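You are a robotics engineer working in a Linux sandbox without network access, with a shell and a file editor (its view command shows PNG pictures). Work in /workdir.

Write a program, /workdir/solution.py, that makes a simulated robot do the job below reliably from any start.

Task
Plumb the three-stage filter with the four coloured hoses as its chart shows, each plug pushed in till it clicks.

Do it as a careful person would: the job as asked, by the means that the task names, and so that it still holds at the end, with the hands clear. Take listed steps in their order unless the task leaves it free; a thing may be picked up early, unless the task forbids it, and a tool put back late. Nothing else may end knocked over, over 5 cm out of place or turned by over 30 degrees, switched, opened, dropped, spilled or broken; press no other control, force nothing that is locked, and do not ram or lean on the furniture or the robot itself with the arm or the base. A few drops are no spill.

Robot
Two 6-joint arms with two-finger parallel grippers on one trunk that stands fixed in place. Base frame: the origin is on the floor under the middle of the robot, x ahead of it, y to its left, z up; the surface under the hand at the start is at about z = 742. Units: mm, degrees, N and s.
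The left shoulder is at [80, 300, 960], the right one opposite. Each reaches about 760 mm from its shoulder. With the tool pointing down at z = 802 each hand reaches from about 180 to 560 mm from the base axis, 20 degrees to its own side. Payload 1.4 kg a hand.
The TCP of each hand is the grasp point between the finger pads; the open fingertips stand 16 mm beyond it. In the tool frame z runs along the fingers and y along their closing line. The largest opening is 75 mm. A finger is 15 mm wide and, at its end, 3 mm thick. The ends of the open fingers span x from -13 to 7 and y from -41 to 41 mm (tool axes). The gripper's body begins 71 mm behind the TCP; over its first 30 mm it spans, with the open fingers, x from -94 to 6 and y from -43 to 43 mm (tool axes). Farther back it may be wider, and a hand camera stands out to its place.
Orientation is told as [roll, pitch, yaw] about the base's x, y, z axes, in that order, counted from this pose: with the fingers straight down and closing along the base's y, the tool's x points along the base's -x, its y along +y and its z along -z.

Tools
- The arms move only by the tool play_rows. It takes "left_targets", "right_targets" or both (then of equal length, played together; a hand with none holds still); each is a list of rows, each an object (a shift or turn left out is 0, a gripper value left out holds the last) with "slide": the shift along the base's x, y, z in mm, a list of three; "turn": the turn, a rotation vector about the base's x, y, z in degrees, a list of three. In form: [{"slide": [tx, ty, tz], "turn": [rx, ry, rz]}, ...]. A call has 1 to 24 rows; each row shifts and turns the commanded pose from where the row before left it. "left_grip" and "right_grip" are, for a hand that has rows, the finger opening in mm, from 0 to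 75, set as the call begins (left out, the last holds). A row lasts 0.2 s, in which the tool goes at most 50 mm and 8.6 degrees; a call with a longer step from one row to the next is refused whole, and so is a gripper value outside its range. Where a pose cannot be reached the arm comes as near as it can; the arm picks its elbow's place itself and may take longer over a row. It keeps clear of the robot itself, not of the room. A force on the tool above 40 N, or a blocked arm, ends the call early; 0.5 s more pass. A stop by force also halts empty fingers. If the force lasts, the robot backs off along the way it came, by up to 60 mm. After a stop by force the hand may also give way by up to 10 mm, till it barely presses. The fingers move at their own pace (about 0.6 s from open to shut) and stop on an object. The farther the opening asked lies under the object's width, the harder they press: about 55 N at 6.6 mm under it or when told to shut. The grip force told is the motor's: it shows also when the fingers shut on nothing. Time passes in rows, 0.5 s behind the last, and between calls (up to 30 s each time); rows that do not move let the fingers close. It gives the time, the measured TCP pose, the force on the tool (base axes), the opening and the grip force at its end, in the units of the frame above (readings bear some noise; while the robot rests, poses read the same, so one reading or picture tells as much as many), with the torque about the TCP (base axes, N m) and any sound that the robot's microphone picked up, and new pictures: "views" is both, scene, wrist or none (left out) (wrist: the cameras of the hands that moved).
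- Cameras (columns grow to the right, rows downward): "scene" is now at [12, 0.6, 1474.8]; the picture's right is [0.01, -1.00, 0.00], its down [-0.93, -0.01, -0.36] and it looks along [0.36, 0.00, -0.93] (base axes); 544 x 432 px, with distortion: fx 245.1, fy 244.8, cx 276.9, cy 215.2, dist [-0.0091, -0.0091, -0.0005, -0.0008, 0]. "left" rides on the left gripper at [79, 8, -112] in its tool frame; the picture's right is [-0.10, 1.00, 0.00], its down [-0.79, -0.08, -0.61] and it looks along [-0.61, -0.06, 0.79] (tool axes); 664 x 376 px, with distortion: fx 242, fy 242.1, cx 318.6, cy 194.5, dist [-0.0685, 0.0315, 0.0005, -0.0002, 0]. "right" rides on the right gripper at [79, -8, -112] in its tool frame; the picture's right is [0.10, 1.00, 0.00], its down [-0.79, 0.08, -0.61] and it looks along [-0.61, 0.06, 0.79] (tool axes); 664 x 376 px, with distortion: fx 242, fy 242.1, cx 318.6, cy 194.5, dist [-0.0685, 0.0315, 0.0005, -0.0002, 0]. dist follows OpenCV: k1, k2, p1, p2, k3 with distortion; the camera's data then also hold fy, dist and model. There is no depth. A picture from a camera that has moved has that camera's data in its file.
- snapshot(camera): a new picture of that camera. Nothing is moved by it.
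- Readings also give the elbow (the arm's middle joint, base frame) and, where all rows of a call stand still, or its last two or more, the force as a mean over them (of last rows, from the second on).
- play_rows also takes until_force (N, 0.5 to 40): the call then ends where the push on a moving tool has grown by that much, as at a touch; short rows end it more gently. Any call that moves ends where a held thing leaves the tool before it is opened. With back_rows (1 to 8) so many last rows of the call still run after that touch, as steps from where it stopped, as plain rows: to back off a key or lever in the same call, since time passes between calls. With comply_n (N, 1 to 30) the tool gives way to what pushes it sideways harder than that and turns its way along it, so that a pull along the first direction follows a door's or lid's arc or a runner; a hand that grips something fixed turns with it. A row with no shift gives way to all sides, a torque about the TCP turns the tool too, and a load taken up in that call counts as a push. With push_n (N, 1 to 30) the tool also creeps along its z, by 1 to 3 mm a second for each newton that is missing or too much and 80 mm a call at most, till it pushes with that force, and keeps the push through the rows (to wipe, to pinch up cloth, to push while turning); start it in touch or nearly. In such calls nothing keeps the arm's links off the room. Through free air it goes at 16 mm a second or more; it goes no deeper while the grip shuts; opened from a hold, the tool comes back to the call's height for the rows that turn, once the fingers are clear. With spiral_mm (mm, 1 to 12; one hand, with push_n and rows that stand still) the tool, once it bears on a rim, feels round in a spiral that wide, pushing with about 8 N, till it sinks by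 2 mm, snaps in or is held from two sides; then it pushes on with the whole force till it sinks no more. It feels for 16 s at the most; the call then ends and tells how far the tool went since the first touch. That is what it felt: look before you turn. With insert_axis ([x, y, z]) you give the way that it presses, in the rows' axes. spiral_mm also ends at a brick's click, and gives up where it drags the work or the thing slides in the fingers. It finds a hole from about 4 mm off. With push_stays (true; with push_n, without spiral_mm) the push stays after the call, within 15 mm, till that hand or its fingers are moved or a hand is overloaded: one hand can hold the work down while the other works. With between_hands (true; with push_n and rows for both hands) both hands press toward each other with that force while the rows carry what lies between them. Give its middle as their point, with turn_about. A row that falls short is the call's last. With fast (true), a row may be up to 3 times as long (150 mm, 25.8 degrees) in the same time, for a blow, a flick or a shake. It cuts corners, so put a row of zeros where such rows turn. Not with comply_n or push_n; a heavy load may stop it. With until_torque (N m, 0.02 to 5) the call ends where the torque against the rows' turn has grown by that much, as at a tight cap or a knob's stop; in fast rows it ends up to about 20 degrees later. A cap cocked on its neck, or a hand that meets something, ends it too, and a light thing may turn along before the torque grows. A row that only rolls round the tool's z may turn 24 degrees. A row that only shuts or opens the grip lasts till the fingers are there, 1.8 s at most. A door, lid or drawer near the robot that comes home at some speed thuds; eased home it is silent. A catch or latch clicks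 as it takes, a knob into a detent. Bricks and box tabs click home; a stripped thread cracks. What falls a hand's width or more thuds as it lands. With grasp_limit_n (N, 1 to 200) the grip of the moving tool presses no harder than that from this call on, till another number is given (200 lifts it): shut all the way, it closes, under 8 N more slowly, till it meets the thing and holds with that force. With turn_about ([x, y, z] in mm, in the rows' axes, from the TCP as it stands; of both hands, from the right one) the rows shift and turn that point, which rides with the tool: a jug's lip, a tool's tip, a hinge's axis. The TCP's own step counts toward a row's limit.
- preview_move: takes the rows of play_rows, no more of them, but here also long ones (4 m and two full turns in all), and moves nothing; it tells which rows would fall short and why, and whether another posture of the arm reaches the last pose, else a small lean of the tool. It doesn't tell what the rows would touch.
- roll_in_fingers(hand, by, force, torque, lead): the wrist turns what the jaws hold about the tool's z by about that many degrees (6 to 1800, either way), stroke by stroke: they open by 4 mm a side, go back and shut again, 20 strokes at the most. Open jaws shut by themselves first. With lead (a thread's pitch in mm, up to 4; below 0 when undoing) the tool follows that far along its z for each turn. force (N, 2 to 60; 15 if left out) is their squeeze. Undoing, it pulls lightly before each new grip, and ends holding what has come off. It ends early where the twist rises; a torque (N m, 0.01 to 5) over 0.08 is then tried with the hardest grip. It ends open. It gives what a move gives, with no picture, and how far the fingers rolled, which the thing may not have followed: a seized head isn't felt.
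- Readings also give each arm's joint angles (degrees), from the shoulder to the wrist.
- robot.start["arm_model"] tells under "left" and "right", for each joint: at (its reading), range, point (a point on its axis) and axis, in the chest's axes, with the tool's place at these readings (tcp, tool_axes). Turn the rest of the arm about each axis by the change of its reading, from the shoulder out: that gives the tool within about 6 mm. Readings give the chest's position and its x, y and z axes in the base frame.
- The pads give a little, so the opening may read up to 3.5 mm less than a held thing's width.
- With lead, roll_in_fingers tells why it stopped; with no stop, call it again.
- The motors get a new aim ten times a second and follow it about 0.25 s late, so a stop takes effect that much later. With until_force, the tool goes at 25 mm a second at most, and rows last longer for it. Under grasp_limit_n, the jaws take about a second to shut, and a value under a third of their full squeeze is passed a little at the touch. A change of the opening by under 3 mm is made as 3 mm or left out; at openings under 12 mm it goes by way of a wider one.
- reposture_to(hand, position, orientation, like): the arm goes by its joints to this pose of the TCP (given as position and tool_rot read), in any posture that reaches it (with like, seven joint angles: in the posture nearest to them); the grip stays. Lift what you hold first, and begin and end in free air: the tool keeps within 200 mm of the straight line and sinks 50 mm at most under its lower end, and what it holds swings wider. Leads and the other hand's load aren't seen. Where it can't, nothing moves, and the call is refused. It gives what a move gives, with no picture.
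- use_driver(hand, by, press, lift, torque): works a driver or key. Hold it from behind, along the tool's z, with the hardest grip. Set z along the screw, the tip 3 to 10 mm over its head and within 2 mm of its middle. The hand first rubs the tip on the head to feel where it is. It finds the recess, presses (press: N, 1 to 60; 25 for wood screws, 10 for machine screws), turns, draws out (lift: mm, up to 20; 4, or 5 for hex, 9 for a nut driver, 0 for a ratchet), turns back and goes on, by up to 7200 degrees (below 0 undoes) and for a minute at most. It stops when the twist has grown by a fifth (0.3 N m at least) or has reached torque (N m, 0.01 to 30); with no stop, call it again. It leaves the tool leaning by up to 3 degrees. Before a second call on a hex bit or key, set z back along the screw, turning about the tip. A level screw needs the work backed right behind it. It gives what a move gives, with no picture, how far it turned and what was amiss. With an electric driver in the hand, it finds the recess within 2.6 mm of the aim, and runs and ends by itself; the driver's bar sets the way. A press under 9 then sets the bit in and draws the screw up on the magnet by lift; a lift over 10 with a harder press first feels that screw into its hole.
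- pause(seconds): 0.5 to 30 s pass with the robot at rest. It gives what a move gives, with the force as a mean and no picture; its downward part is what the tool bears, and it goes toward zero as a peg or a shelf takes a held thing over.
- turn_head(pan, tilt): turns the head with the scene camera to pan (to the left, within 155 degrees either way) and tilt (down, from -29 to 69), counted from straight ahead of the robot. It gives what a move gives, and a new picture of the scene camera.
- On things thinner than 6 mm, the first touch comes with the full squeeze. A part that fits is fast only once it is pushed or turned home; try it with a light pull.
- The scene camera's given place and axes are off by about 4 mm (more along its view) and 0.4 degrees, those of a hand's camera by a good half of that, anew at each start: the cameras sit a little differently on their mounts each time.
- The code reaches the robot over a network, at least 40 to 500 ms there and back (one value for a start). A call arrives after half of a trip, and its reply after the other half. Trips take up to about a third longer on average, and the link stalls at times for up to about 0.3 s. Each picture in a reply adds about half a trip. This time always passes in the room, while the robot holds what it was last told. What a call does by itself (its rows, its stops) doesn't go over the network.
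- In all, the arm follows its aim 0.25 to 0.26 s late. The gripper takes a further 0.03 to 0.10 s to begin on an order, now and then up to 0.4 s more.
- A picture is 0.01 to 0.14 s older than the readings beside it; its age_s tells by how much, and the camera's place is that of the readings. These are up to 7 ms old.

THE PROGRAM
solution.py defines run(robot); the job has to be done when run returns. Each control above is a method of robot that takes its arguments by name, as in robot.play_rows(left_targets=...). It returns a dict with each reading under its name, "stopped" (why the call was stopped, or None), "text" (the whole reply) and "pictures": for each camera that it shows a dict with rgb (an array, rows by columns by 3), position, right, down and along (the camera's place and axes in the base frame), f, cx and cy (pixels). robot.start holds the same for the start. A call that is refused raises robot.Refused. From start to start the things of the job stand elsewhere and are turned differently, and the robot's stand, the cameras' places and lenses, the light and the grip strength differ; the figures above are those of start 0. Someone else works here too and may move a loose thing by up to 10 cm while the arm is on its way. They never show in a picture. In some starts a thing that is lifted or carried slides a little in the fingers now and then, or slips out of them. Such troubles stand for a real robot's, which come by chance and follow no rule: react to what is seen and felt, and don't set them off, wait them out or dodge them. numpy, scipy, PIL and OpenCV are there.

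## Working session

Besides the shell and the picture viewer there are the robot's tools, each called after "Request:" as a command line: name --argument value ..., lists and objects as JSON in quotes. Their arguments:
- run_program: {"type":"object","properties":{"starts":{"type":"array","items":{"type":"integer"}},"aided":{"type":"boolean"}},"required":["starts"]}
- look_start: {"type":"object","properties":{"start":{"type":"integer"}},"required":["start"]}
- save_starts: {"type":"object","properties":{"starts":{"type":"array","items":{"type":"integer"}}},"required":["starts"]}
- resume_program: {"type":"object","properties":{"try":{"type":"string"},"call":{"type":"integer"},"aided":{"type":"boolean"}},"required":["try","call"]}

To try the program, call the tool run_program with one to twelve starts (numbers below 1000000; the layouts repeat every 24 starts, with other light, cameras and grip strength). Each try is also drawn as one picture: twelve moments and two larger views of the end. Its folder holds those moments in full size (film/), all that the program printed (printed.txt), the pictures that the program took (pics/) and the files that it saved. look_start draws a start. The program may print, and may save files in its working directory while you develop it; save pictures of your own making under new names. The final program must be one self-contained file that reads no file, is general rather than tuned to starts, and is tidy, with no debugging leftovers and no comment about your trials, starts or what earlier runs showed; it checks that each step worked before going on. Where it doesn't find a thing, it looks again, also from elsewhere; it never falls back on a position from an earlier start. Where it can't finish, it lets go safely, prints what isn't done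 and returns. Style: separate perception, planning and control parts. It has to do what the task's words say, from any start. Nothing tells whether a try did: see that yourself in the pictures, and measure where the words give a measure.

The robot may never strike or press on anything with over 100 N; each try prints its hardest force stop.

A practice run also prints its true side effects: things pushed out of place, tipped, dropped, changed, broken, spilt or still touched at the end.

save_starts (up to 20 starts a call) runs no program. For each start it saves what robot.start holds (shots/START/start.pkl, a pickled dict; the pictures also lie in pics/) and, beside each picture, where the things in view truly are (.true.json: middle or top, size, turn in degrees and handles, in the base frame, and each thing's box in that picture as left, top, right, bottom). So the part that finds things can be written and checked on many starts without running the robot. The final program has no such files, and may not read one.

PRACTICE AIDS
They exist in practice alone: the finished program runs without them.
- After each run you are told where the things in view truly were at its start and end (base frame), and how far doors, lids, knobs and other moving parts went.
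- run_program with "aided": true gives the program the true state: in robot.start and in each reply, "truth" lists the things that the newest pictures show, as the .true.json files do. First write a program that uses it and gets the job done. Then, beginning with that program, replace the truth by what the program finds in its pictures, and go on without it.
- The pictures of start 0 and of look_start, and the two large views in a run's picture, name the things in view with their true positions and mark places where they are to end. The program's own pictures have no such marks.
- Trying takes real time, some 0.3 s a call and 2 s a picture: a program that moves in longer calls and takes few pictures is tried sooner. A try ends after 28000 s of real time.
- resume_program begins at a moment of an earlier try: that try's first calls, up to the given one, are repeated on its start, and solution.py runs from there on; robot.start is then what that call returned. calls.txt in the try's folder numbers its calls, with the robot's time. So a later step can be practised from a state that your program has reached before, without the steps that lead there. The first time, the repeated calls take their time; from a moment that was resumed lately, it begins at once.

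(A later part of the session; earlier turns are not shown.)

```bash
cd /workdir; ls; wc -l src/*; cat build.py devwrap.py; cat src/00_head.py src/10_geometry.py src/20_model.py src/30_view.py
```

```text
ba0.py
ba1.pkl
ba1.py
ba2.py
build.py
dev.py
devwrap.py
e0.py
e1.py
e2.py
e3.py
e4.py
exp_base.py
kin.py
lib.py
marks.pkl
model4.py
mos.py
pics
runs
shots
solution.py
src
start0
t1.py
t10.py
t11.py
t12.py
t13.py
t14.py
t15.py
t2.py
t3.py
t4.py
t5.py
t6.py
t7.py
t8.py
t9.py
v
    9 src/00_head.py
   62 src/10_geometry.py
  128 src/20_model.py
   94 src/30_view.py
   83 src/35_scene.py
  144 src/40_locate.py
  232 src/50_plugs.py
  134 src/60_arm.py
  886 total
import sys,glob,re
src=''.join(open(f).read() for f in sorted(glob.glob('/workdir/src/*.py')))
mode=sys.argv[1]
if mode=='final':
    src=''.join(l for l in src.splitlines(True) if not l.strip().startswith(('trace(','Spy.')))
    src=src.rstrip()+'\n'
else:
    src+=open('/workdir/devwrap.py').read()
    src+=open(mode).read() if mode!='dev' else '\n_run=run\ndef run(robot): _run(Spy(robot))\n'
open('/workdir/solution.py','w').write(src); compile(src,'solution.py','exec'); print(len(src.splitlines()),'lines')

np.set_printoptions(precision=1, suppress=True, linewidth=200)
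def ps(p): return '%s yaw %.1f rise %.1f sc %.2f'%(np.round(p.centre,1),*angles_of(p.direction),p.score)
def trace(*a): print('   ',*[ps(x) if isinstance(x,Plug) else round(float(x),2) if isinstance(x,(float,np.floating)) else x for x in a])
class Spy:
    colour=None
    def __init__(s,robot): s.robot=robot; s.start=robot.start; s.Refused=robot.Refused; s.n=0; s.last=None
    def __getattr__(s,name):
        def call(**k):
            r=getattr(s.robot,name)(**k); s.n+=1; s.last=r
            side='left' if 'left_targets' in k or k.get('camera')=='left' else 'right'
            if name=='play_rows':
                g=lambda n:r[side+'_'+n]
                print(s.n,r['t'],side[0],len(k[side+'_targets']),g('position'),g('tool_rot'),'F',g('force'),'gap',g('finger_gap'),g('finger_force'),r['stopped'] or '',r.get('heard') or '', r['text'][-300:] if 'short' in r['text'] else '')
            else:
                print(s.n,r.get('t'),name,k.get('camera',''),[(t['centre'],t['yaw'],t['tilt']) for t in r.get('truth',[]) if t['name']==f'{Spy.colour} hose plug'] or '',r.get('heard') or '')
            return r
        return call
def resumed(robot,s):
    import pickle
    st=pickle.load(open(f'/workdir/shots/{s}/start.pkl','rb')); now=robot.start
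    robot=Spy(robot); robot.start=st
    A={s:Arm(robot,s) for s in('left','right')}
    U=find_filter(View(st['pictures']['scene']),742)
    for a in A.values(): a.frame=U; a.note(now)
    return robot,A
"""Plumb the three-stage filter with the four coloured hoses as its chart shows."""

import itertools

import cv2
import numpy as np
from scipy.optimize import least_squares
from scipy.spatial.transform import Rotation

# ---------------------------------------------------------------- geometry

X, Y, Z = np.eye(3)
TOOL_DOWN = np.diag([-1.0, 1.0, -1.0])


def unit_vector(v):
    v = np.asarray(v, float)
    return v / max(np.linalg.norm(v), 1e-9)


def turn(rotvec):
    """Rotation matrix of a rotation vector in degrees."""
    return Rotation.from_rotvec(rotvec, degrees=True).as_matrix()


def turn_between(start, end):
    """Rotation vector (degrees) that takes one set of axes to another."""
    return Rotation.from_matrix(end @ start.T).as_rotvec(degrees=True)


def heading(yaw, rise=0.0):
    a, b = np.radians([yaw, rise])
    return np.array([np.cos(a) * np.cos(b), np.sin(a) * np.cos(b), np.sin(b)])


def angles_of(direction):
    """Yaw and rise of a direction, in degrees."""
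    return (np.degrees(np.arctan2(direction[1], direction[0])),
            np.degrees(np.arcsin(np.clip(direction[2], -1, 1))))


def hand_axes(yaw=0.0, lean=0.0, roll=0.0):
    """Tool axes with the fingers leaning ahead from the vertical, then rolled
    about the heading (positive: the wrist goes to the left), then yawed."""
    return turn(Z * yaw) @ turn(-X * roll) @ turn(-Y * lean) @ TOOL_DOWN


class Pose:
    """A place and a set of axes (the columns of R)."""

    def __init__(self, p, R):
        self.p, self.R = np.asarray(p, float), np.asarray(R, float)

    def __matmul__(self, other):
        return Pose(self.out(other.p), self.R @ other.R)

    def inverse(self):
        return Pose(-self.R.T @ self.p, self.R.T)

    def out(self, points):
        return np.asarray(points, float) @ self.R.T + self.p

    def into(self, points):
        return (np.asarray(points, float) - self.p) @ self.R

    def moved(self, shift=(0, 0, 0), rotvec=(0, 0, 0)):
        return Pose(self.p + shift, turn(rotvec) @ self.R)

    def toward(self, other, part):
        return self.moved(part * (other.p - self.p), part * turn_between(self.R, other.R))

# ---------------------------------------------------------------- what the things look like
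# The filter's frame: origin on the front faces, in the middle of the row of
# ports; x into the filter, y to the left, z up.

PORT_Y = (190, 127, 83, 22, -22, -83, -127, -190)
PORT_HEIGHT = 127.5
TABLE_Z = -PORT_HEIGHT
HEAD_TOP, LID_LABEL_X = 30, 19
FILTER_REACH, HOSE_FIELD = 620, 480
STAGES = (('SEDIMENT', 'blue', 105), ('CARBON', 'green', 0), ('SOFTENER', 'purple', -105))
CANISTER_X, CANISTER_R = 36.0, 29.6
HOSE_COLOURS = ('red', 'yellow', 'green', 'blue')
HUES = dict(red=1, yellow=46, green=131, blue=217, purple=286)

# A plug's outline as (place along its axis from its middle, radius).
BODY = ((-22.5, 4.8), (-17.0, 8.0), (8.7, 8.0), (9.5, 7.2))
STEM = ((9.5, 4.0), (20.0, 4.0), (22.5, 2.6))
REAR, SHOULDER, TIP = BODY[0][0], BODY[-1][0], STEM[-1][0]
BODY_R, STEM_R, HOSE_R = 8.0, 4.0, 3.0

# The gripper in tool axes: its housing, and a finger from its inner face outward.
HOUSING = np.array([(x, y, z) for x in (-94, 8) for y in (-43, 43) for z in (-90, -64)]
                   + [(x, y, -130) for x in (-80, -8) for y in (-25, 25)], float)
FINGER = np.array([(6, 0, 16), (6, 3, 16), (-13, 0, 16), (-13, 3, 16), (8, 21, -47), (6, 24, -64),
                   (6, 0, -64), (-84, 0, -64), (-84, 22, -64)], float)


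def gripper_parts(gap):
    """Corner points of the gripper's convex parts, in tool axes."""
    left = FINGER + Y * gap / 2
    return [HOUSING, left, left * (1, -1, 1)]


LETTER_WIDTH = dict(I=28, N=72, O=78, U=72, T=61, M=83, A=72, S=67, W=94, H=72, E=67, R=72, D=72,
                    C=72, B=72, F=61)
MARK_STEP = 0.3


def lettering(word, width, height, stroke):
    """A word in bold capitals as ink (0 to 1), drawn to fill width by height mm."""
    cells = []
    for letter in word:
        sheet = np.zeros((260, 260), np.uint8)
        cv2.putText(sheet, letter, (40, 200), cv2.FONT_HERSHEY_SIMPLEX, 6, 255, int(150 * stroke))
        if letter == '1':
            cv2.line(sheet, (70, 200), (142, 200), 255, int(130 * stroke))
        rows, columns = np.nonzero(sheet)
        ink = sheet[rows.min():rows.max() + 1, columns.min():columns.max() + 1]
        cell = LETTER_WIDTH.get(letter, 56)
        bearing = 1 if letter in 'AWT' else 4 if letter in 'OSC' else 7
        ink = cv2.resize(ink, (cell - 2 * bearing, 70), interpolation=cv2.INTER_AREA)
        cells.append(np.pad(ink, ((0, 0), (bearing, bearing))))
    line = np.hstack(cells)
    columns = np.nonzero(line.any(axis=0))[0]
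    size = (round(width / MARK_STEP), round(height / MARK_STEP))
    return cv2.resize(line[:, columns[0]:columns[-1] + 1], size, interpolation=cv2.INTER_AREA) / 255.0


def ring(inner, outer):
    side = np.arange(-outer, outer + MARK_STEP / 2, MARK_STEP)
    radius = np.hypot(*np.meshgrid(side - side.mean(), side - side.mean()))
    return ((radius >= inner) & (radius <= outer)).astype(float)


class Mark:
    """A printed mark on the filter: sample points in its frame and their brightness."""

    def __init__(self, name, ink, margin, y, z, on_canister=False, coarse=True):
        ink = np.pad(ink, round(margin / MARK_STEP))
        across, up = np.meshgrid(*[MARK_STEP * ((n - 1) / 2 - np.arange(n)) for n in ink.shape[::-1]])
        across, up = across.ravel(), up.ravel()
        depth = np.zeros_like(across)
        if on_canister:
            depth = CANISTER_X - CANISTER_R * np.cos(across / CANISTER_R)
            across = CANISTER_R * np.sin(across / CANISTER_R)
        self.name, self.coarse, self.on_canister = name, coarse, on_canister
        self.centre = np.array([depth.min(), y, z])
        self.points = np.c_[depth, y + across, z + up]
        self.ink = ink.ravel()


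def filter_marks():
    marks = [Mark('mains', lettering('MAINS', 39, 8.6, 0.2), 2, PORT_Y[0], 20.2),
             Mark('washer', lettering('WASHER', 39, 6.4, 0.2), 2, PORT_Y[7] + 0.7, 20.1)]
    for port, y in enumerate(PORT_Y):
        if port in (0, 7):
            marks.append(Mark(port, -ring(0, 4.2), 5, y, 0))
        else:
            marks.append(Mark(port, ring(4.4, 5.6), 3, y, 0, coarse=False))
            word, width, shift = ('IN', 14, 0) if port % 2 else ('OUT', 29, 0.2)
            marks.append(Mark(f'{word}{port}', lettering(word, width, 10.2, 0.2), 3.5, y + shift, 19.9))
    for number, (word, _, y) in enumerate(STAGES, 1):
        height = 7.5 if len(word) < 7 else 6
        marks.append(Mark(f'digit{number}', lettering(str(number), 12.5, 17, 0.2), 2.4, y + 0.2, -64.9, True))
        marks.append(Mark(word, lettering(word, 46, height, 0.2), 3, y + 0.2, -82.7, True))
    return marks


def rings(profile):
    around = np.linspace(0, 2 * np.pi, 28, endpoint=False)
    return np.array([(s, r * np.cos(a), r * np.sin(a)) for s, r in profile for a in around])


BODY_POINTS, STEM_POINTS = rings(BODY), rings(STEM)
HOSE_START_POINTS = rings(((REAR - 25, HOSE_R + 2.5), (REAR, HOSE_R + 1)))


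class Plug:
    """A plug's middle and the direction of its stem."""

    def __init__(self, centre, direction, score=0.0):
        self.centre, self.direction, self.score = np.asarray(centre, float), unit_vector(direction), score

    def at(self, along):
        return self.centre + along * self.direction

    def frame(self):
        side = unit_vector(np.cross(Z if abs(self.direction[2]) < 0.98 else X, self.direction))
        return Pose(self.centre, np.c_[self.direction, side, np.cross(self.direction, side)])

    def carried(self, pose):
        """The same plug in the frame that this pose leads out to."""
        return Plug(pose.out(self.centre), pose.R @ self.direction, self.score)

    def lowest(self):
        rise = self.direction[2]
        return self.centre[2] + min(s * rise - r * np.sqrt(1 - rise ** 2) for s, r in BODY + STEM)

# ---------------------------------------------------------------- perception: pictures


def white_balanced(rgb):
    """The picture with the cast taken out that its grey parts show."""
    image = rgb.astype(np.float32)
    some = image[::4, ::4].reshape(-1, 3)
    usable = (some.min(axis=1) > 35) & (some.max(axis=1) < 235) & (some.min(axis=1) > 0.6 * some.max(axis=1))
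    if usable.sum() > 200:
        image /= np.median(some[usable] / some[usable].mean(axis=1, keepdims=True), axis=0)
    return image


class View:
    """A picture, its lens, and the pose of its camera in the frame that is worked in."""

    def __init__(self, picture, pose=None):
        self.rgb = np.ascontiguousarray(picture['rgb'])
        self.height, self.width = self.rgb.shape[:2]
        self.focal = np.array([picture['f'], picture.get('fy', picture['f'])], float)
        self.middle = np.array([picture['cx'], picture['cy']], float)
        self.dist = np.array(picture.get('dist', np.zeros(5)), float)
        axes = np.array([picture['right'], picture['down'], picture['along']], float).T
        self.pose = pose or Pose(picture['position'], Rotation.from_matrix(axes).as_matrix())
        self.hidden = np.zeros((self.height, self.width), bool)
        self.marks, self.located = [], False
        self.balanced = white_balanced(self.rgb)
        red, green, blue = np.moveaxis(self.balanced, 2, 0)
        self.chroma = (red - (green + blue) / 2, (green - blue) * 0.866)
        self.white = self.balanced.min(axis=2)

    def strength(self, colour):
        """How much of this colour each pixel holds, in grey levels."""
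        c, s = np.cos(np.radians(HUES[colour])), np.sin(np.radians(HUES[colour]))
        along = self.chroma[0] * c + self.chroma[1] * s
        aside = np.abs(self.chroma[1] * c - self.chroma[0] * s)
        return np.maximum(along - 1.5 * np.maximum(aside - 0.2 * np.abs(along), 0), 0).astype(np.float32)

    def share(self, colour):
        """How surely each pixel is of this colour (0 to 1), whatever the shade."""
        strength = cv2.GaussianBlur(self.strength(colour), (0, 0), 0.6)
        level = cv2.GaussianBlur(self.balanced.max(axis=2), (0, 0), 0.6)
        return np.clip((strength / (level + 15) - 0.16) / 0.2, 0, 1).astype(np.float32)

    def project(self, points, pose=None):
        q = (pose or self.pose).into(points)
        n = np.clip(q[..., :2] / np.maximum(q[..., 2:], 1.0), -2.5, 2.5)
        x, y = n[..., 0], n[..., 1]
        k1, k2, p1, p2, k3 = self.dist
        r2 = x * x + y * y
        radial = 1 + r2 * (k1 + r2 * (k2 + r2 * k3))
        bent = np.stack([x * radial + 2 * p1 * x * y + p2 * (r2 + 2 * x * x),
                         y * radial + p1 * (r2 + 2 * y * y) + 2 * p2 * x * y], axis=-1)
        return bent * self.focal + self.middle

    def rays(self, pixels):
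        lens = np.array([[self.focal[0], 0, self.middle[0]], [0, self.focal[1], self.middle[1]], [0, 0, 1]])
        n = cv2.undistortPoints(np.asarray(pixels, float).reshape(-1, 1, 2), lens, self.dist).reshape(-1, 2)
        d = np.c_[n, np.ones(len(n))] @ self.pose.R.T
        return d / np.linalg.norm(d, axis=1, keepdims=True)

    def at_height(self, pixels, z):
        d = self.rays(pixels)
        return self.pose.p + d * ((z - self.pose.p[2]) / np.minimum(d[:, 2:], -1e-3))

    def inside(self, pixels, border=1):
        return ((pixels >= border) & (pixels <= (self.width - 1 - border, self.height - 1 - border))).all(axis=-1)

    def hide(self, parts, pose, grow=0):
        """Mark the pixels that convex parts cover, as seen from this pose."""
        cover = np.zeros(self.hidden.shape, np.uint8)
        for corners in parts:
            hull = cv2.convexHull(np.round(self.project(corners, pose)).astype(np.int32))
            cv2.fillConvexPoly(cover, hull, 1)
        self.hidden |= cv2.dilate(cover, np.ones((2 * grow + 1,) * 2, np.uint8)) > 0


def sample(image, pixels):
    """Bilinear values of an image at an array of pixel places."""
    flat = np.asarray(pixels, np.float32).reshape(-1, 2)
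    count = len(flat)
    flat = np.pad(flat, ((0, -count % 1000), (0, 0))).reshape(-1, 1000, 2)
    values = cv2.remap(image, flat, None, cv2.INTER_LINEAR, borderMode=cv2.BORDER_REPLICATE)
    return values.reshape((-1,) + image.shape[2:])[:count].reshape(pixels.shape[:-1] + image.shape[2:])


def summit(scores, row, column):
    """The place of a peak in a score map, to a part of a pixel, as (column, row)."""
    place = np.array([column, row], float)
    for axis, line in enumerate((scores[row, column - 1:column + 2], scores[row - 1:row + 2, column])):
        if len(line) == 3 and line[0] - 2 * line[1] + line[2] < -1e-9:
            place[axis] += np.clip(0.5 * (line[0] - line[2]) / (line[0] - 2 * line[1] + line[2]), -0.5, 0.5)
    return place
```

```bash
cd /workdir; cat src/35_scene.py src/40_locate.py
```

```text
# ---------------------------------------------------------------- perception: the filter and its chart from above


def patches(view, colour):
    """Middle and area of each solid patch of a colour, with lettering on it filled in."""
    solid = cv2.morphologyEx((view.share(colour) > 0.35).astype(np.uint8), cv2.MORPH_CLOSE, np.ones((3, 3), np.uint8))
    count, labels, stats, _ = cv2.connectedComponentsWithStats(solid)
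    found = []
    for k in range(1, count):
        if 40 < stats[k, cv2.CC_STAT_AREA] < 700:
            middle, sides, _ = cv2.minAreaRect(np.argwhere(labels == k)[:, ::-1].astype(np.float32))
            found.append((np.array(middle), max(sides)))
    return found


def label_rows(view):
    """Rows of the three stages' colours, evenly spaced: the filter's lids and the chart's headings."""
    rows = []
    for trio in itertools.product(*[patches(view, colour) for _, colour, _ in STAGES]):
        middles = np.array([middle for middle, _ in trio])
        pitch = np.linalg.norm(middles[2] - middles[0]) / 2
        bend = np.linalg.norm(middles[0] + middles[2] - 2 * middles[1])
        if bend < 0.25 * pitch and all(0.45 * pitch < length < 1.05 * pitch for _, length in trio):
            rows.append(middles)
    return sorted(rows, key=lambda middles: -middles[1, 1])


def find_filter(view, table_height):
    """The filter's frame in the base frame, from the labels on its lids."""
    for middles in label_rows(view):
        left, middle, right = view.at_height(middles, table_height + PORT_HEIGHT + HEAD_TOP)
        frame = Pose((left + middle + right) / 3, turn(Z * (angles_of(left - right)[0] - 90)))
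        if abs(np.linalg.norm(left - right) / (2 * STAGES[0][2]) - 1) < 0.08 and frame.p[0] < FILTER_REACH:
            return Pose(frame.out((-LID_LABEL_X, 0, -HEAD_TOP)), frame.R)
    return None


def read_chart(view):
    """For each hose colour its two ports, from the coloured dots under the chart's headings."""
    shares = np.dstack([cv2.GaussianBlur(view.share(colour), (0, 0), 0.8) for colour in HOSE_COLOURS])
    across = -np.array(PORT_Y, float)[:, None] / STAGES[0][2]
    best, chart = 0.5, None
    for left, middle, right in label_rows(view):
        along, bend = (right - left) / 2, (left + right) / 2 - middle
        down = along[::-1] * (-1, 1)
        for drop, shear, scale in itertools.product(np.arange(0.5, 1.0, 0.04), np.arange(-0.3, 0.31, 0.04),
                                                    (0.92, 0.96, 1.0, 1.04)):
            dots = middle + (scale * across + shear) * along + 0.5 * across ** 2 * bend + drop * down
            seen = shares[tuple(np.clip(np.round(dots).astype(int), 0, (view.width - 1, view.height - 1)).T[::-1])]
            colours, surest = seen.argmax(axis=1), seen.max(axis=1)
            sureness = (surest.mean() + surest.min()) / 2
            if sureness > best and (np.bincount(colours, minlength=len(HOSE_COLOURS)) == 2).all():
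                best = sureness
                chart = {c: tuple(np.flatnonzero(colours == k).tolist()) for k, c in enumerate(HOSE_COLOURS)}
    return chart


def table_map(view, image, x_range, y_range, step=3.0):
    """An image's values over a patch of the table, with the patch's points."""
    x, y = np.meshgrid(np.arange(*x_range, step), np.arange(*y_range, step), indexing='ij')
    points = np.dstack([x, y, np.full(x.shape, TABLE_Z + HOSE_R)])
    return sample(image, view.project(points)), points


def hose_place(view, colour):
    """How far to the left the front part of a loose hose lies; None if it isn't seen."""
    share, points = table_map(view, view.share(colour), (-330, -5), (-HOSE_FIELD, HOSE_FIELD))
    mask = share > 0.3
    count, labels = cv2.connectedComponents(cv2.dilate(mask.astype(np.uint8), np.ones((5, 5), np.uint8)))
    pieces = [points[mask & (labels == k)] for k in range(1, count)]
    pieces = [p for p in pieces if len(p) > 40 and len(p) < 900 and abs(p[:, 1].mean()) < HOSE_FIELD - 60]
    if not pieces:
        return None
    hose = max(pieces, key=len)
    return float(hose[hose[:, 0] >= np.percentile(hose[:, 0], 60), 1].mean())


def clutter(view, y):
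    """How much there is to be seen on the table round this place beside the filter."""
    grey, _ = table_map(view, cv2.GaussianBlur(view.white, (0, 0), 0.8), (-230, -30), (y - 70, y + 110)
                        if y > 0 else (y - 110, y + 70))
    return float(np.mean(np.abs(grey[2:] - grey[:-2]) > 0.15 * np.median(grey)))

# ---------------------------------------------------------------- perception: the hand camera's place


class Locator:
    """Finds a hand camera's pose in the filter's frame from the marks printed on the filter."""

    PAD = 80

    def __init__(self):
        self.marks = filter_marks()

    def stamp(self, view, mark, pose):
        """How a mark looks from this pose: its picture, the pixels that count and its corner."""
        to_camera = unit_vector(pose.p - mark.centre)
        if -to_camera[0] < 0.3 or pose.into(mark.centre)[2] < 50:
            return None
        if not view.inside(view.project(mark.centre, pose), 3):
            return None
        points, ink = mark.points, mark.ink
        if mark.on_canister:
            outward = (points - (CANISTER_X, mark.centre[1], 0))[:, :2] @ to_camera[:2] / CANISTER_R
            points, ink = points[outward > 0.3], ink[outward > 0.3]
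        if len(points) < 100:
            return None
        pixels = view.project(points, pose)
        corner = np.floor(pixels.min(axis=0)).astype(int)
        columns, rows = np.floor(pixels.max(axis=0)).astype(int) - corner + 2
        if min(rows, columns) < 8 or max(rows, columns) > 2 * self.PAD:
            return None
        whole, part = np.divmod(pixels - corner, 1)
        total, weight = np.zeros((2, rows * columns))
        for dx, dy in ((0, 0), (0, 1), (1, 0), (1, 1)):
            share = np.abs(1 - dx - part[:, 0]) * np.abs(1 - dy - part[:, 1])
            index = ((whole[:, 1] + dy) * columns + whole[:, 0] + dx).astype(int)
            total += np.bincount(index, share * ink, rows * columns)
            weight += np.bincount(index, share, rows * columns)
        picture = (total / np.maximum(weight, 1e-6)).reshape(rows, columns).astype(np.float32)
        counts = (weight > 0.6 * np.median(weight[weight > 0])).reshape(rows, columns)
        return cv2.GaussianBlur(picture, (0, 0), 0.6), counts, corner

    def matches(self, view, grey, blocked, pose, reach, plugged):
        """(mark, pixel, score) for the best places of each mark within reach of where it should be."""
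        found = []
        wide = reach > 12
        for mark in self.marks:
            if mark.name in plugged or (wide and not mark.coarse):
                continue
            stamp = self.stamp(view, mark, pose)
            if stamp is None:
                continue
            picture, counts, corner = stamp
            rows, columns = picture.shape
            left, top = corner + 2 * self.PAD
            if not wide:
                free = counts & ~blocked[top:top + rows, left:left + columns]
                if free.sum() < 0.55 * counts.sum():
                    continue
                counts = free
            window = grey[max(top - reach, 0):top + rows + reach, max(left - reach, 0):left + columns + reach]
            if window.shape != (rows + 2 * reach, columns + 2 * reach):
                continue
            scores = cv2.matchTemplate(window, picture, cv2.TM_CCOEFF_NORMED, mask=counts.astype(np.float32))
            scores = np.nan_to_num(scores, posinf=0, neginf=0)
            peaks = (scores >= cv2.dilate(scores, np.ones((5, 5), np.uint8))) & (scores > 0.55) & (scores < 1.001)
            peaks[[0, -1], :] = peaks[:, [0, -1]] = False
            centre = view.project(mark.centre, pose)
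            for row, column in sorted(np.argwhere(peaks), key=lambda k: -scores[tuple(k)])[:4 if wide else 1]:
                pixel = centre + summit(scores, row, column) - reach
                if not blocked[int(pixel[1]) + 2 * self.PAD, int(pixel[0]) + 2 * self.PAD]:
                    found.append((mark, pixel, float(scores[row, column])))
        return found

    @staticmethod
    def solve(view, found, start, prior, slack):
        """The pose that puts the marks on their pixels, and how far off each then is."""
        points = np.array([m.centre for m, _, _ in found])
        pixels = np.array([p for _, p, _ in found])
        weights = np.array([s for _, _, s in found])[:, None] ** 2

        def misfit(v):
            pose = start.moved(v[:3], v[3:])
            off = (view.project(points, pose) - pixels) * weights
            off /= np.sqrt(np.sqrt(1 + (off ** 2).sum(axis=1, keepdims=True) / slack ** 2))
            return np.r_[off.ravel() / (0.5 * slack), (pose.p - prior.p) / 12, turn_between(prior.R, pose.R) / 3.5]

        v = least_squares(misfit, np.zeros(6), method='lm', max_nfev=150).x
        pose = start.moved(v[:3], v[3:])
        return pose, np.linalg.norm(view.project(points, pose) - pixels, axis=1)

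    def agreeing(self, view, found, prior):
        """Sets of matches that one turn of the camera explains, the best first."""
        expected = view.project(np.array([m.centre for m, _, _ in found]), prior)
        seen = view.rays(np.array([p for _, p, _ in found]))
        sets = []
        for k, (mark, pixel, _) in enumerate(found):
            swing = np.degrees(np.cross(seen[k], unit_vector(mark.centre - prior.p)))
            pose = prior.moved(rotvec=swing)
            placed = view.project(np.array([m.centre for m, _, _ in found]), pose)
            best = {}
            for other, place, there in zip(found, placed, expected):
                off = np.linalg.norm(other[1] - place) / (4 + 0.13 * np.linalg.norm(there - expected[k]))
                worth = (other[2] - 0.45) * (1 - 0.5 * off)
                if off < 1 and worth > best.get(other[0].name, (0,))[0]:
                    best[other[0].name] = (worth, other)
            sets.append((sum(w for w, _ in best.values()), pose, [f for _, f in best.values()]))
        return sorted(sets, key=lambda s: -s[0])

    def settle(self, view, grey, blocked, pose, prior, plugged):
        """Refine a nearly right pose; gives it with the matches that it explains."""
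        good = []
        for reach, slack in ((7, 1.5), (3, 0.6)):
            found = self.matches(view, grey, blocked, pose, reach, plugged)
            if len(found) < 3:
                return pose, []
            pose, off = self.solve(view, found, pose, prior, slack)
            good = [f for f, d in zip(found, off) if d < 1.3]
        return pose, good

    def locate(self, view, plugged=()):
        """Correct view.pose; tells whether enough marks were seen for that."""
        prior, pad = view.pose, 2 * self.PAD
        grey = view.rgb.min(axis=2).astype(np.float32)
        grey = np.pad(cv2.GaussianBlur(grey, (0, 0), 0.5), pad, mode='edge')
        blocked = np.pad(view.hidden, pad, constant_values=True)
        worth = lambda good: sum(s - 0.45 for _, _, s in good)
        pose, good = self.settle(view, grey, blocked, prior, prior, plugged)
        if worth(good) < 2.2:
            found = self.matches(view, grey, blocked, prior, 48, plugged)
            tried = []
            for _, start, chosen in self.agreeing(view, found, prior) if found else ():
                if len(chosen) < 2 or len(tried) == 3 or worth(good) >= 2.2:
                    break
                if any(np.linalg.norm(turn_between(start.R, t.R)) < 1.5 for t in tried):
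                    continue
                tried.append(start)
                other = self.settle(view, grey, blocked, self.solve(view, chosen, start, prior, 3)[0], prior, plugged)
                if worth(other[1]) > worth(good):
                    pose, good = other
        view.marks = good
        if len(good) < 4 or worth(good) < 1.1:
            return False
        view.pose, view.located = pose, True
        return True
```

```bash
cd /workdir; cat src/50_plugs.py
```

```text
# ---------------------------------------------------------------- perception: plugs


def outline(view, frame, points, spacing):
    """Points (plug's frame) on the outline of a convex part, with the outward normals in the picture."""
    pixels = view.project(frame.out(points))
    order = cv2.convexHull(pixels.astype(np.float32), returnPoints=False).ravel()
    order = np.r_[order, order[0]]
    run = np.r_[0, np.cumsum(np.linalg.norm(np.diff(pixels[order], axis=0), axis=1))]
    stations = np.linspace(0, run[-1], int(np.clip(run[-1] / spacing, 12, 70)), endpoint=False)
    along = lambda table, at: np.stack([np.interp(at % run[-1], run, column) for column in table[order].T], axis=1)
    tangent = along(pixels, stations + 1) - along(pixels, stations - 1)
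    normals = tangent[:, ::-1] * (1, -1) / np.maximum(np.linalg.norm(tangent, axis=1, keepdims=True), 1e-6)
    if np.sum(normals * (along(pixels, stations) - pixels.mean(axis=0))) < 0:
        normals = -normals
    return along(points, stations), normals


def covered_by(view, frame, points, pixels, margin):
    hull = cv2.convexHull(view.project(frame.out(points)).astype(np.float32))
    return np.array([cv2.pointPolygonTest(hull, (float(u), float(v)), True) > -margin for u, v in pixels])


def edges_of(view, channels, plug, reach):
    """Where the picture shows the plug's outline: model points, normals, pixels and weights."""
    frame = plug.frame()
    from_ahead = (view.pose.p - plug.centre) @ plug.direction > 0
    steps = np.arange(-reach - 1.5, reach + 1.6, 0.5)
    parts = []
    for points, channel in zip((BODY_POINTS, STEM_POINTS), channels):
        local, normals = outline(view, frame, points, 2.0)
        pixels = view.project(frame.out(local))
        keep = view.inside(pixels, reach + 2)
        keep &= sample(view.hidden.astype(np.float32), pixels - normals) < 0.5
        if points is STEM_POINTS:
            keep &= ~covered_by(view, frame, BODY_POINTS, pixels, 1.5)
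        else:
            keep &= ~covered_by(view, frame, HOSE_START_POINTS, pixels, 0.5)
            if from_ahead:
                keep &= ~covered_by(view, frame, STEM_POINTS, pixels, 1.5)
        if not keep.any():
            continue
        local, normals, pixels = local[keep], normals[keep], pixels[keep]
        tangents = normals[:, ::-1] * (1, -1)
        profile = np.mean([sample(channel, pixels[:, None] + steps[:, None] * normals[:, None] + t * tangents[:, None])
                           for t in (-0.7, 0, 0.7)], axis=0)
        fall = profile[:, :-4] - profile[:, 4:]
        offsets = steps[2:-2]
        best = np.argmax((fall * np.exp(-0.5 * (offsets / (1.2 * reach)) ** 2))[:, 1:-1], axis=1) + 1
        before, peak, after = (fall[np.arange(len(best)), best + k] for k in (-1, 0, 1))
        shift = np.clip(0.5 * (before - after) / np.minimum(before - 2 * peak + after, -1e-3), -1, 1)
        weight = np.clip((peak - 4) / 22, 0, 1) * (1.0 if points is BODY_POINTS else 0.7)
        parts.append((local, normals, pixels + (offsets[best] + 0.5 * shift)[:, None] * normals, weight))
    return [np.concatenate(column) for column in zip(*parts)] if parts else None


def fit_plug(views, colour, plug, belief, reaches=(5, 3, 2, 2)):
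    """Lay the plug's outline on its edges in the views. belief(plug) gives the weighted
    misfits against what is known otherwise. The score is the part of the outline that fits."""
    channels = [(view.strength(colour), view.white) for view in views]
    for reach in reaches:
        seen = [(view, edges_of(view, both, plug, reach)) for view, both in zip(views, channels)]
        seen = [(view, edges) for view, edges in seen if edges is not None]
        if sum(len(edges[0]) for _, edges in seen) < 8:
            return Plug(plug.centre, plug.direction, 0.0)
        start = plug.frame()
        placed = lambda v: Pose(start.p + v[:3], start.R @ turn((0, v[3], v[4])))

        def offsets(frame):
            return np.concatenate([np.sum((view.project(frame.out(local)) - pixels) * normals, axis=1)
                                   for view, (local, normals, pixels, _) in seen])

        weights = np.concatenate([edges[3] for _, edges in seen])
        slack = 0.3 * reach

        def misfit(v):
            frame = placed(v)
            off = offsets(frame) / slack
            return np.r_[weights * np.sign(off) * np.sqrt(np.log1p(off ** 2)), belief(Plug(frame.p, frame.R[:, 0]))]

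        frame = placed(least_squares(misfit, np.zeros(5), method='lm', max_nfev=60).x)
        plug = Plug(frame.p, frame.R[:, 0], float(np.mean((np.abs(offsets(frame)) < 1.0) & (weights > 0.15))))
    return plug


def resting_height(rise):
    """Height over the table of the middle of a plug that touches it at this rise (degrees)."""
    return -Plug(np.zeros(3), heading(0, rise)).lowest()


def on_table(plug):
    """Belief for a plug that lies on the table, or on a hose there."""
    lift = plug.lowest() - TABLE_Z
    rise = angles_of(plug.direction)[1]
    return np.array([lift / (1.0 if lift < 0 else 2.0), rise / 20])


def likeness(view, share, centres, directions):
    """How much the picture looks like a plug at each of many places (about 1 at best)."""
    sight = centres - view.pose.p
    sight /= np.linalg.norm(sight, axis=1, keepdims=True)
    side = np.cross(sight, directions)
    sine = np.maximum(np.linalg.norm(side, axis=1, keepdims=True), 1e-3)
    side /= sine
    ahead = np.cross(side, sight)

    def mean(image, places):
        """Places are (along the axis, to the side, further along as the picture shows it)."""
        a, b, c = np.array(places, float).T[:, None, :, None]
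        points = centres[:, None] + a * directions[:, None] + b * side[:, None] + c * ahead[:, None]
        return sample(image, view.project(points)).mean(axis=1)

    inner = mean(share, [(s, w, 0) for s in (-15, -9, -3, 3, 7) for w in (-5.5, 0, 5.5)])
    flanks = mean(share, [(s, w, 0) for s in (-14, -4, 6) for w in (-11, 11)])
    neck = mean(share, [(s, w, -5) for s in (-24, -29) for w in (-7, 7)])
    hose = mean(share, [(s, 0, -3) for s in (-24, -30)])
    front = mean(share, [(14, w, 5) for w in (-5, 0, 5)] + [(22, 0, 5)])
    stem = mean(view.white, [(17, 0, 2), (20, 0, 1.5)])
    beside = mean(view.white, [(19, -8, 2), (19, 8, 2), (24, 0, 7)])
    bright = np.clip((stem - beside) / (0.5 * beside + 15), -0.3, 1)
    return 0.75 * inner - 0.25 * flanks - 0.25 * neck + 0.1 * hose - 0.35 * front + 0.25 * bright


def table_zone(view):
    """Pixels that show the table in front of the filter, or things low over it."""
    grid = np.stack(np.meshgrid(np.arange(0, view.width, 4), np.arange(0, view.height, 4)), axis=-1)
    points = view.at_height(grid.reshape(-1, 2), TABLE_Z + BODY_R)
    good = (points[:, 0] < 12) & (np.linalg.norm(points - view.pose.p, axis=1) < 520)
    zone = np.kron(good.reshape(grid.shape[:2]), np.ones((4, 4), bool))[:view.height, :view.width]
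    return zone & ~view.hidden


def find_plugs(view, colour):
    """Plugs of one colour that lie on the table or rest on it with their stems."""
    share = view.share(colour)
    solid = cv2.morphologyEx((share > 0.5).astype(np.uint8), cv2.MORPH_CLOSE, np.ones((3, 3), np.uint8))
    thickness = cv2.distanceTransform(solid, cv2.DIST_L2, 5) * table_zone(view)
    rows, columns = np.nonzero((thickness >= cv2.dilate(thickness, np.ones((3, 3), np.uint8))) & (thickness > 2))
    if not len(rows):
        return []
    pixels = np.c_[columns, rows].astype(float)
    spots = view.at_height(pixels, TABLE_Z + BODY_R)
    radii = thickness[rows, columns] * view.pose.into(spots)[:, 2] / view.focal[0]
    seeds = []
    for k in np.argsort(-radii):
        apart = all(np.linalg.norm(pixels[k] - pixels[j]) > thickness[rows[k], columns[k]] for j in seeds)
        if 5.0 < radii[k] < 19 and apart and len(seeds) < 14:
            seeds.append(k)
    ways = [(heading(yaw, rise), resting_height(rise), abs(rise))
            for yaw in range(0, 360, 10) for rise in (0, -16, -32)]
    directions, heights, tilts = (np.array(column) for column in zip(*ways))
    guesses = []
    for k in seeds:
        ray = view.rays(pixels[k])[0]
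        for along in (-13, -8, -4, 0, 5):
            z = TABLE_Z + heights + along * directions[:, 2]
            centres = view.pose.p + ray * ((z - view.pose.p[2]) / ray[2])[:, None] - along * directions
            scores = likeness(view, share, centres, directions) - 0.001 * tilts
            best = int(np.argmax(scores))
            guesses.append(Plug(centres[best], directions[best], scores[best]))
    plugs, tried = [], []
    for guess in sorted(guesses, key=lambda g: -g.score):
        if guess.score < 0.45 or len(tried) >= 6:
            break
        if any(plug_gap(guess, other) < 11 for other in plugs + tried):
            continue
        tried.append(guess)
        plug = fit_plug([view], colour, guess, on_table)
        look = likeness(view, share, plug.centre[None], plug.direction[None])[0]
        if plug.score > 0.45 and look > 0.5 and all(plug_gap(plug, other) > 11 for other in plugs):
            plugs.append(Plug(plug.centre, plug.direction, plug.score * look))
    return sorted(plugs, key=lambda p: -p.score)


def plug_gap(a, b):
    """The least distance between the axes of two plugs' bodies."""
    one, other = (np.array([p.at(s) for s in (-15, -10, -5, 0, 5)]) for p in (a, b))
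    return np.linalg.norm(one[:, None] - other, axis=2).min()


def refine_plug(views, colour, plug):
    """A plug on the table as several views of known place show it together."""
    return fit_plug(views, colour, plug, lambda p: on_table(p) * (0.5, 1), (7, 4, 3, 2, 2))


def room_beside(view, plug, colours):
    """Free distance from a plug's axis to the next hose or plug, on its left and on its right."""
    taken = np.max([view.share(colour) for colour in colours], axis=0)
    frame = plug.frame()
    own = np.zeros(taken.shape, np.uint8)
    for points in (BODY_POINTS, HOSE_START_POINTS):
        cv2.fillConvexPoly(own, cv2.convexHull(np.round(view.project(frame.out(points))).astype(np.int32)), 1)
    taken[cv2.dilate(own, np.ones((3, 3), np.uint8)) > 0] = 0
    widths = np.arange(BODY_R + 1, 31)
    room = []
    for side in (1, -1):
        points = [[(s, side * w, -2) for s in range(-22, 0, 3)] for w in widths]
        blocked = (sample(taken, view.project(frame.out(points))) > 0.5).sum(axis=1) >= 2
        room.append(widths[np.argmax(blocked)] if blocked.any() else widths[-1])
    return tuple(room)


def fit_held(view, colour, tool, held):
    """The plug between the fingers, in tool axes. One view hardly shows how far off its tip is, so that is kept."""
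    expected = held.carried(tool)
    sight = unit_vector(expected.at(TIP) - view.pose.p)

    def belief(plug):
        off = plug.at(TIP) - expected.at(TIP)
        return np.r_[off / 5, off @ sight / 0.2, plug.direction @ tool.R[:, 1] / 0.02,
                     (plug.direction - expected.direction) / 0.05]

    hidden, view.hidden = view.hidden, np.zeros_like(view.hidden)
    plug = fit_plug([view], colour, expected, belief, (7, 5, 3, 2, 2))
    view.hidden = hidden
    return plug.carried(tool.inverse())


def plug_in_port(port, depth=TIP - SHOULDER):
    return Plug((depth - TIP, PORT_Y[port], 0), X)


def colour_at_port(view, port):
    """The colour of the plug in a port; None for an empty one and '' if the port isn't in view."""
    plug = plug_in_port(port)
    pixels = view.project(np.array([plug.at(s) + w * Y for s in (-14, -8, -2, 4) for w in (-3, 0, 3)]))
    if not view.inside(pixels, 2).all() or sample(view.hidden.astype(np.float32), pixels).mean() > 0.2:
        return ''
    shares = {colour: sample(view.share(colour), pixels).mean() for colour in HOSE_COLOURS}
    colour = max(shares, key=shares.get)
    return colour if shares[colour] > 0.5 else None
```

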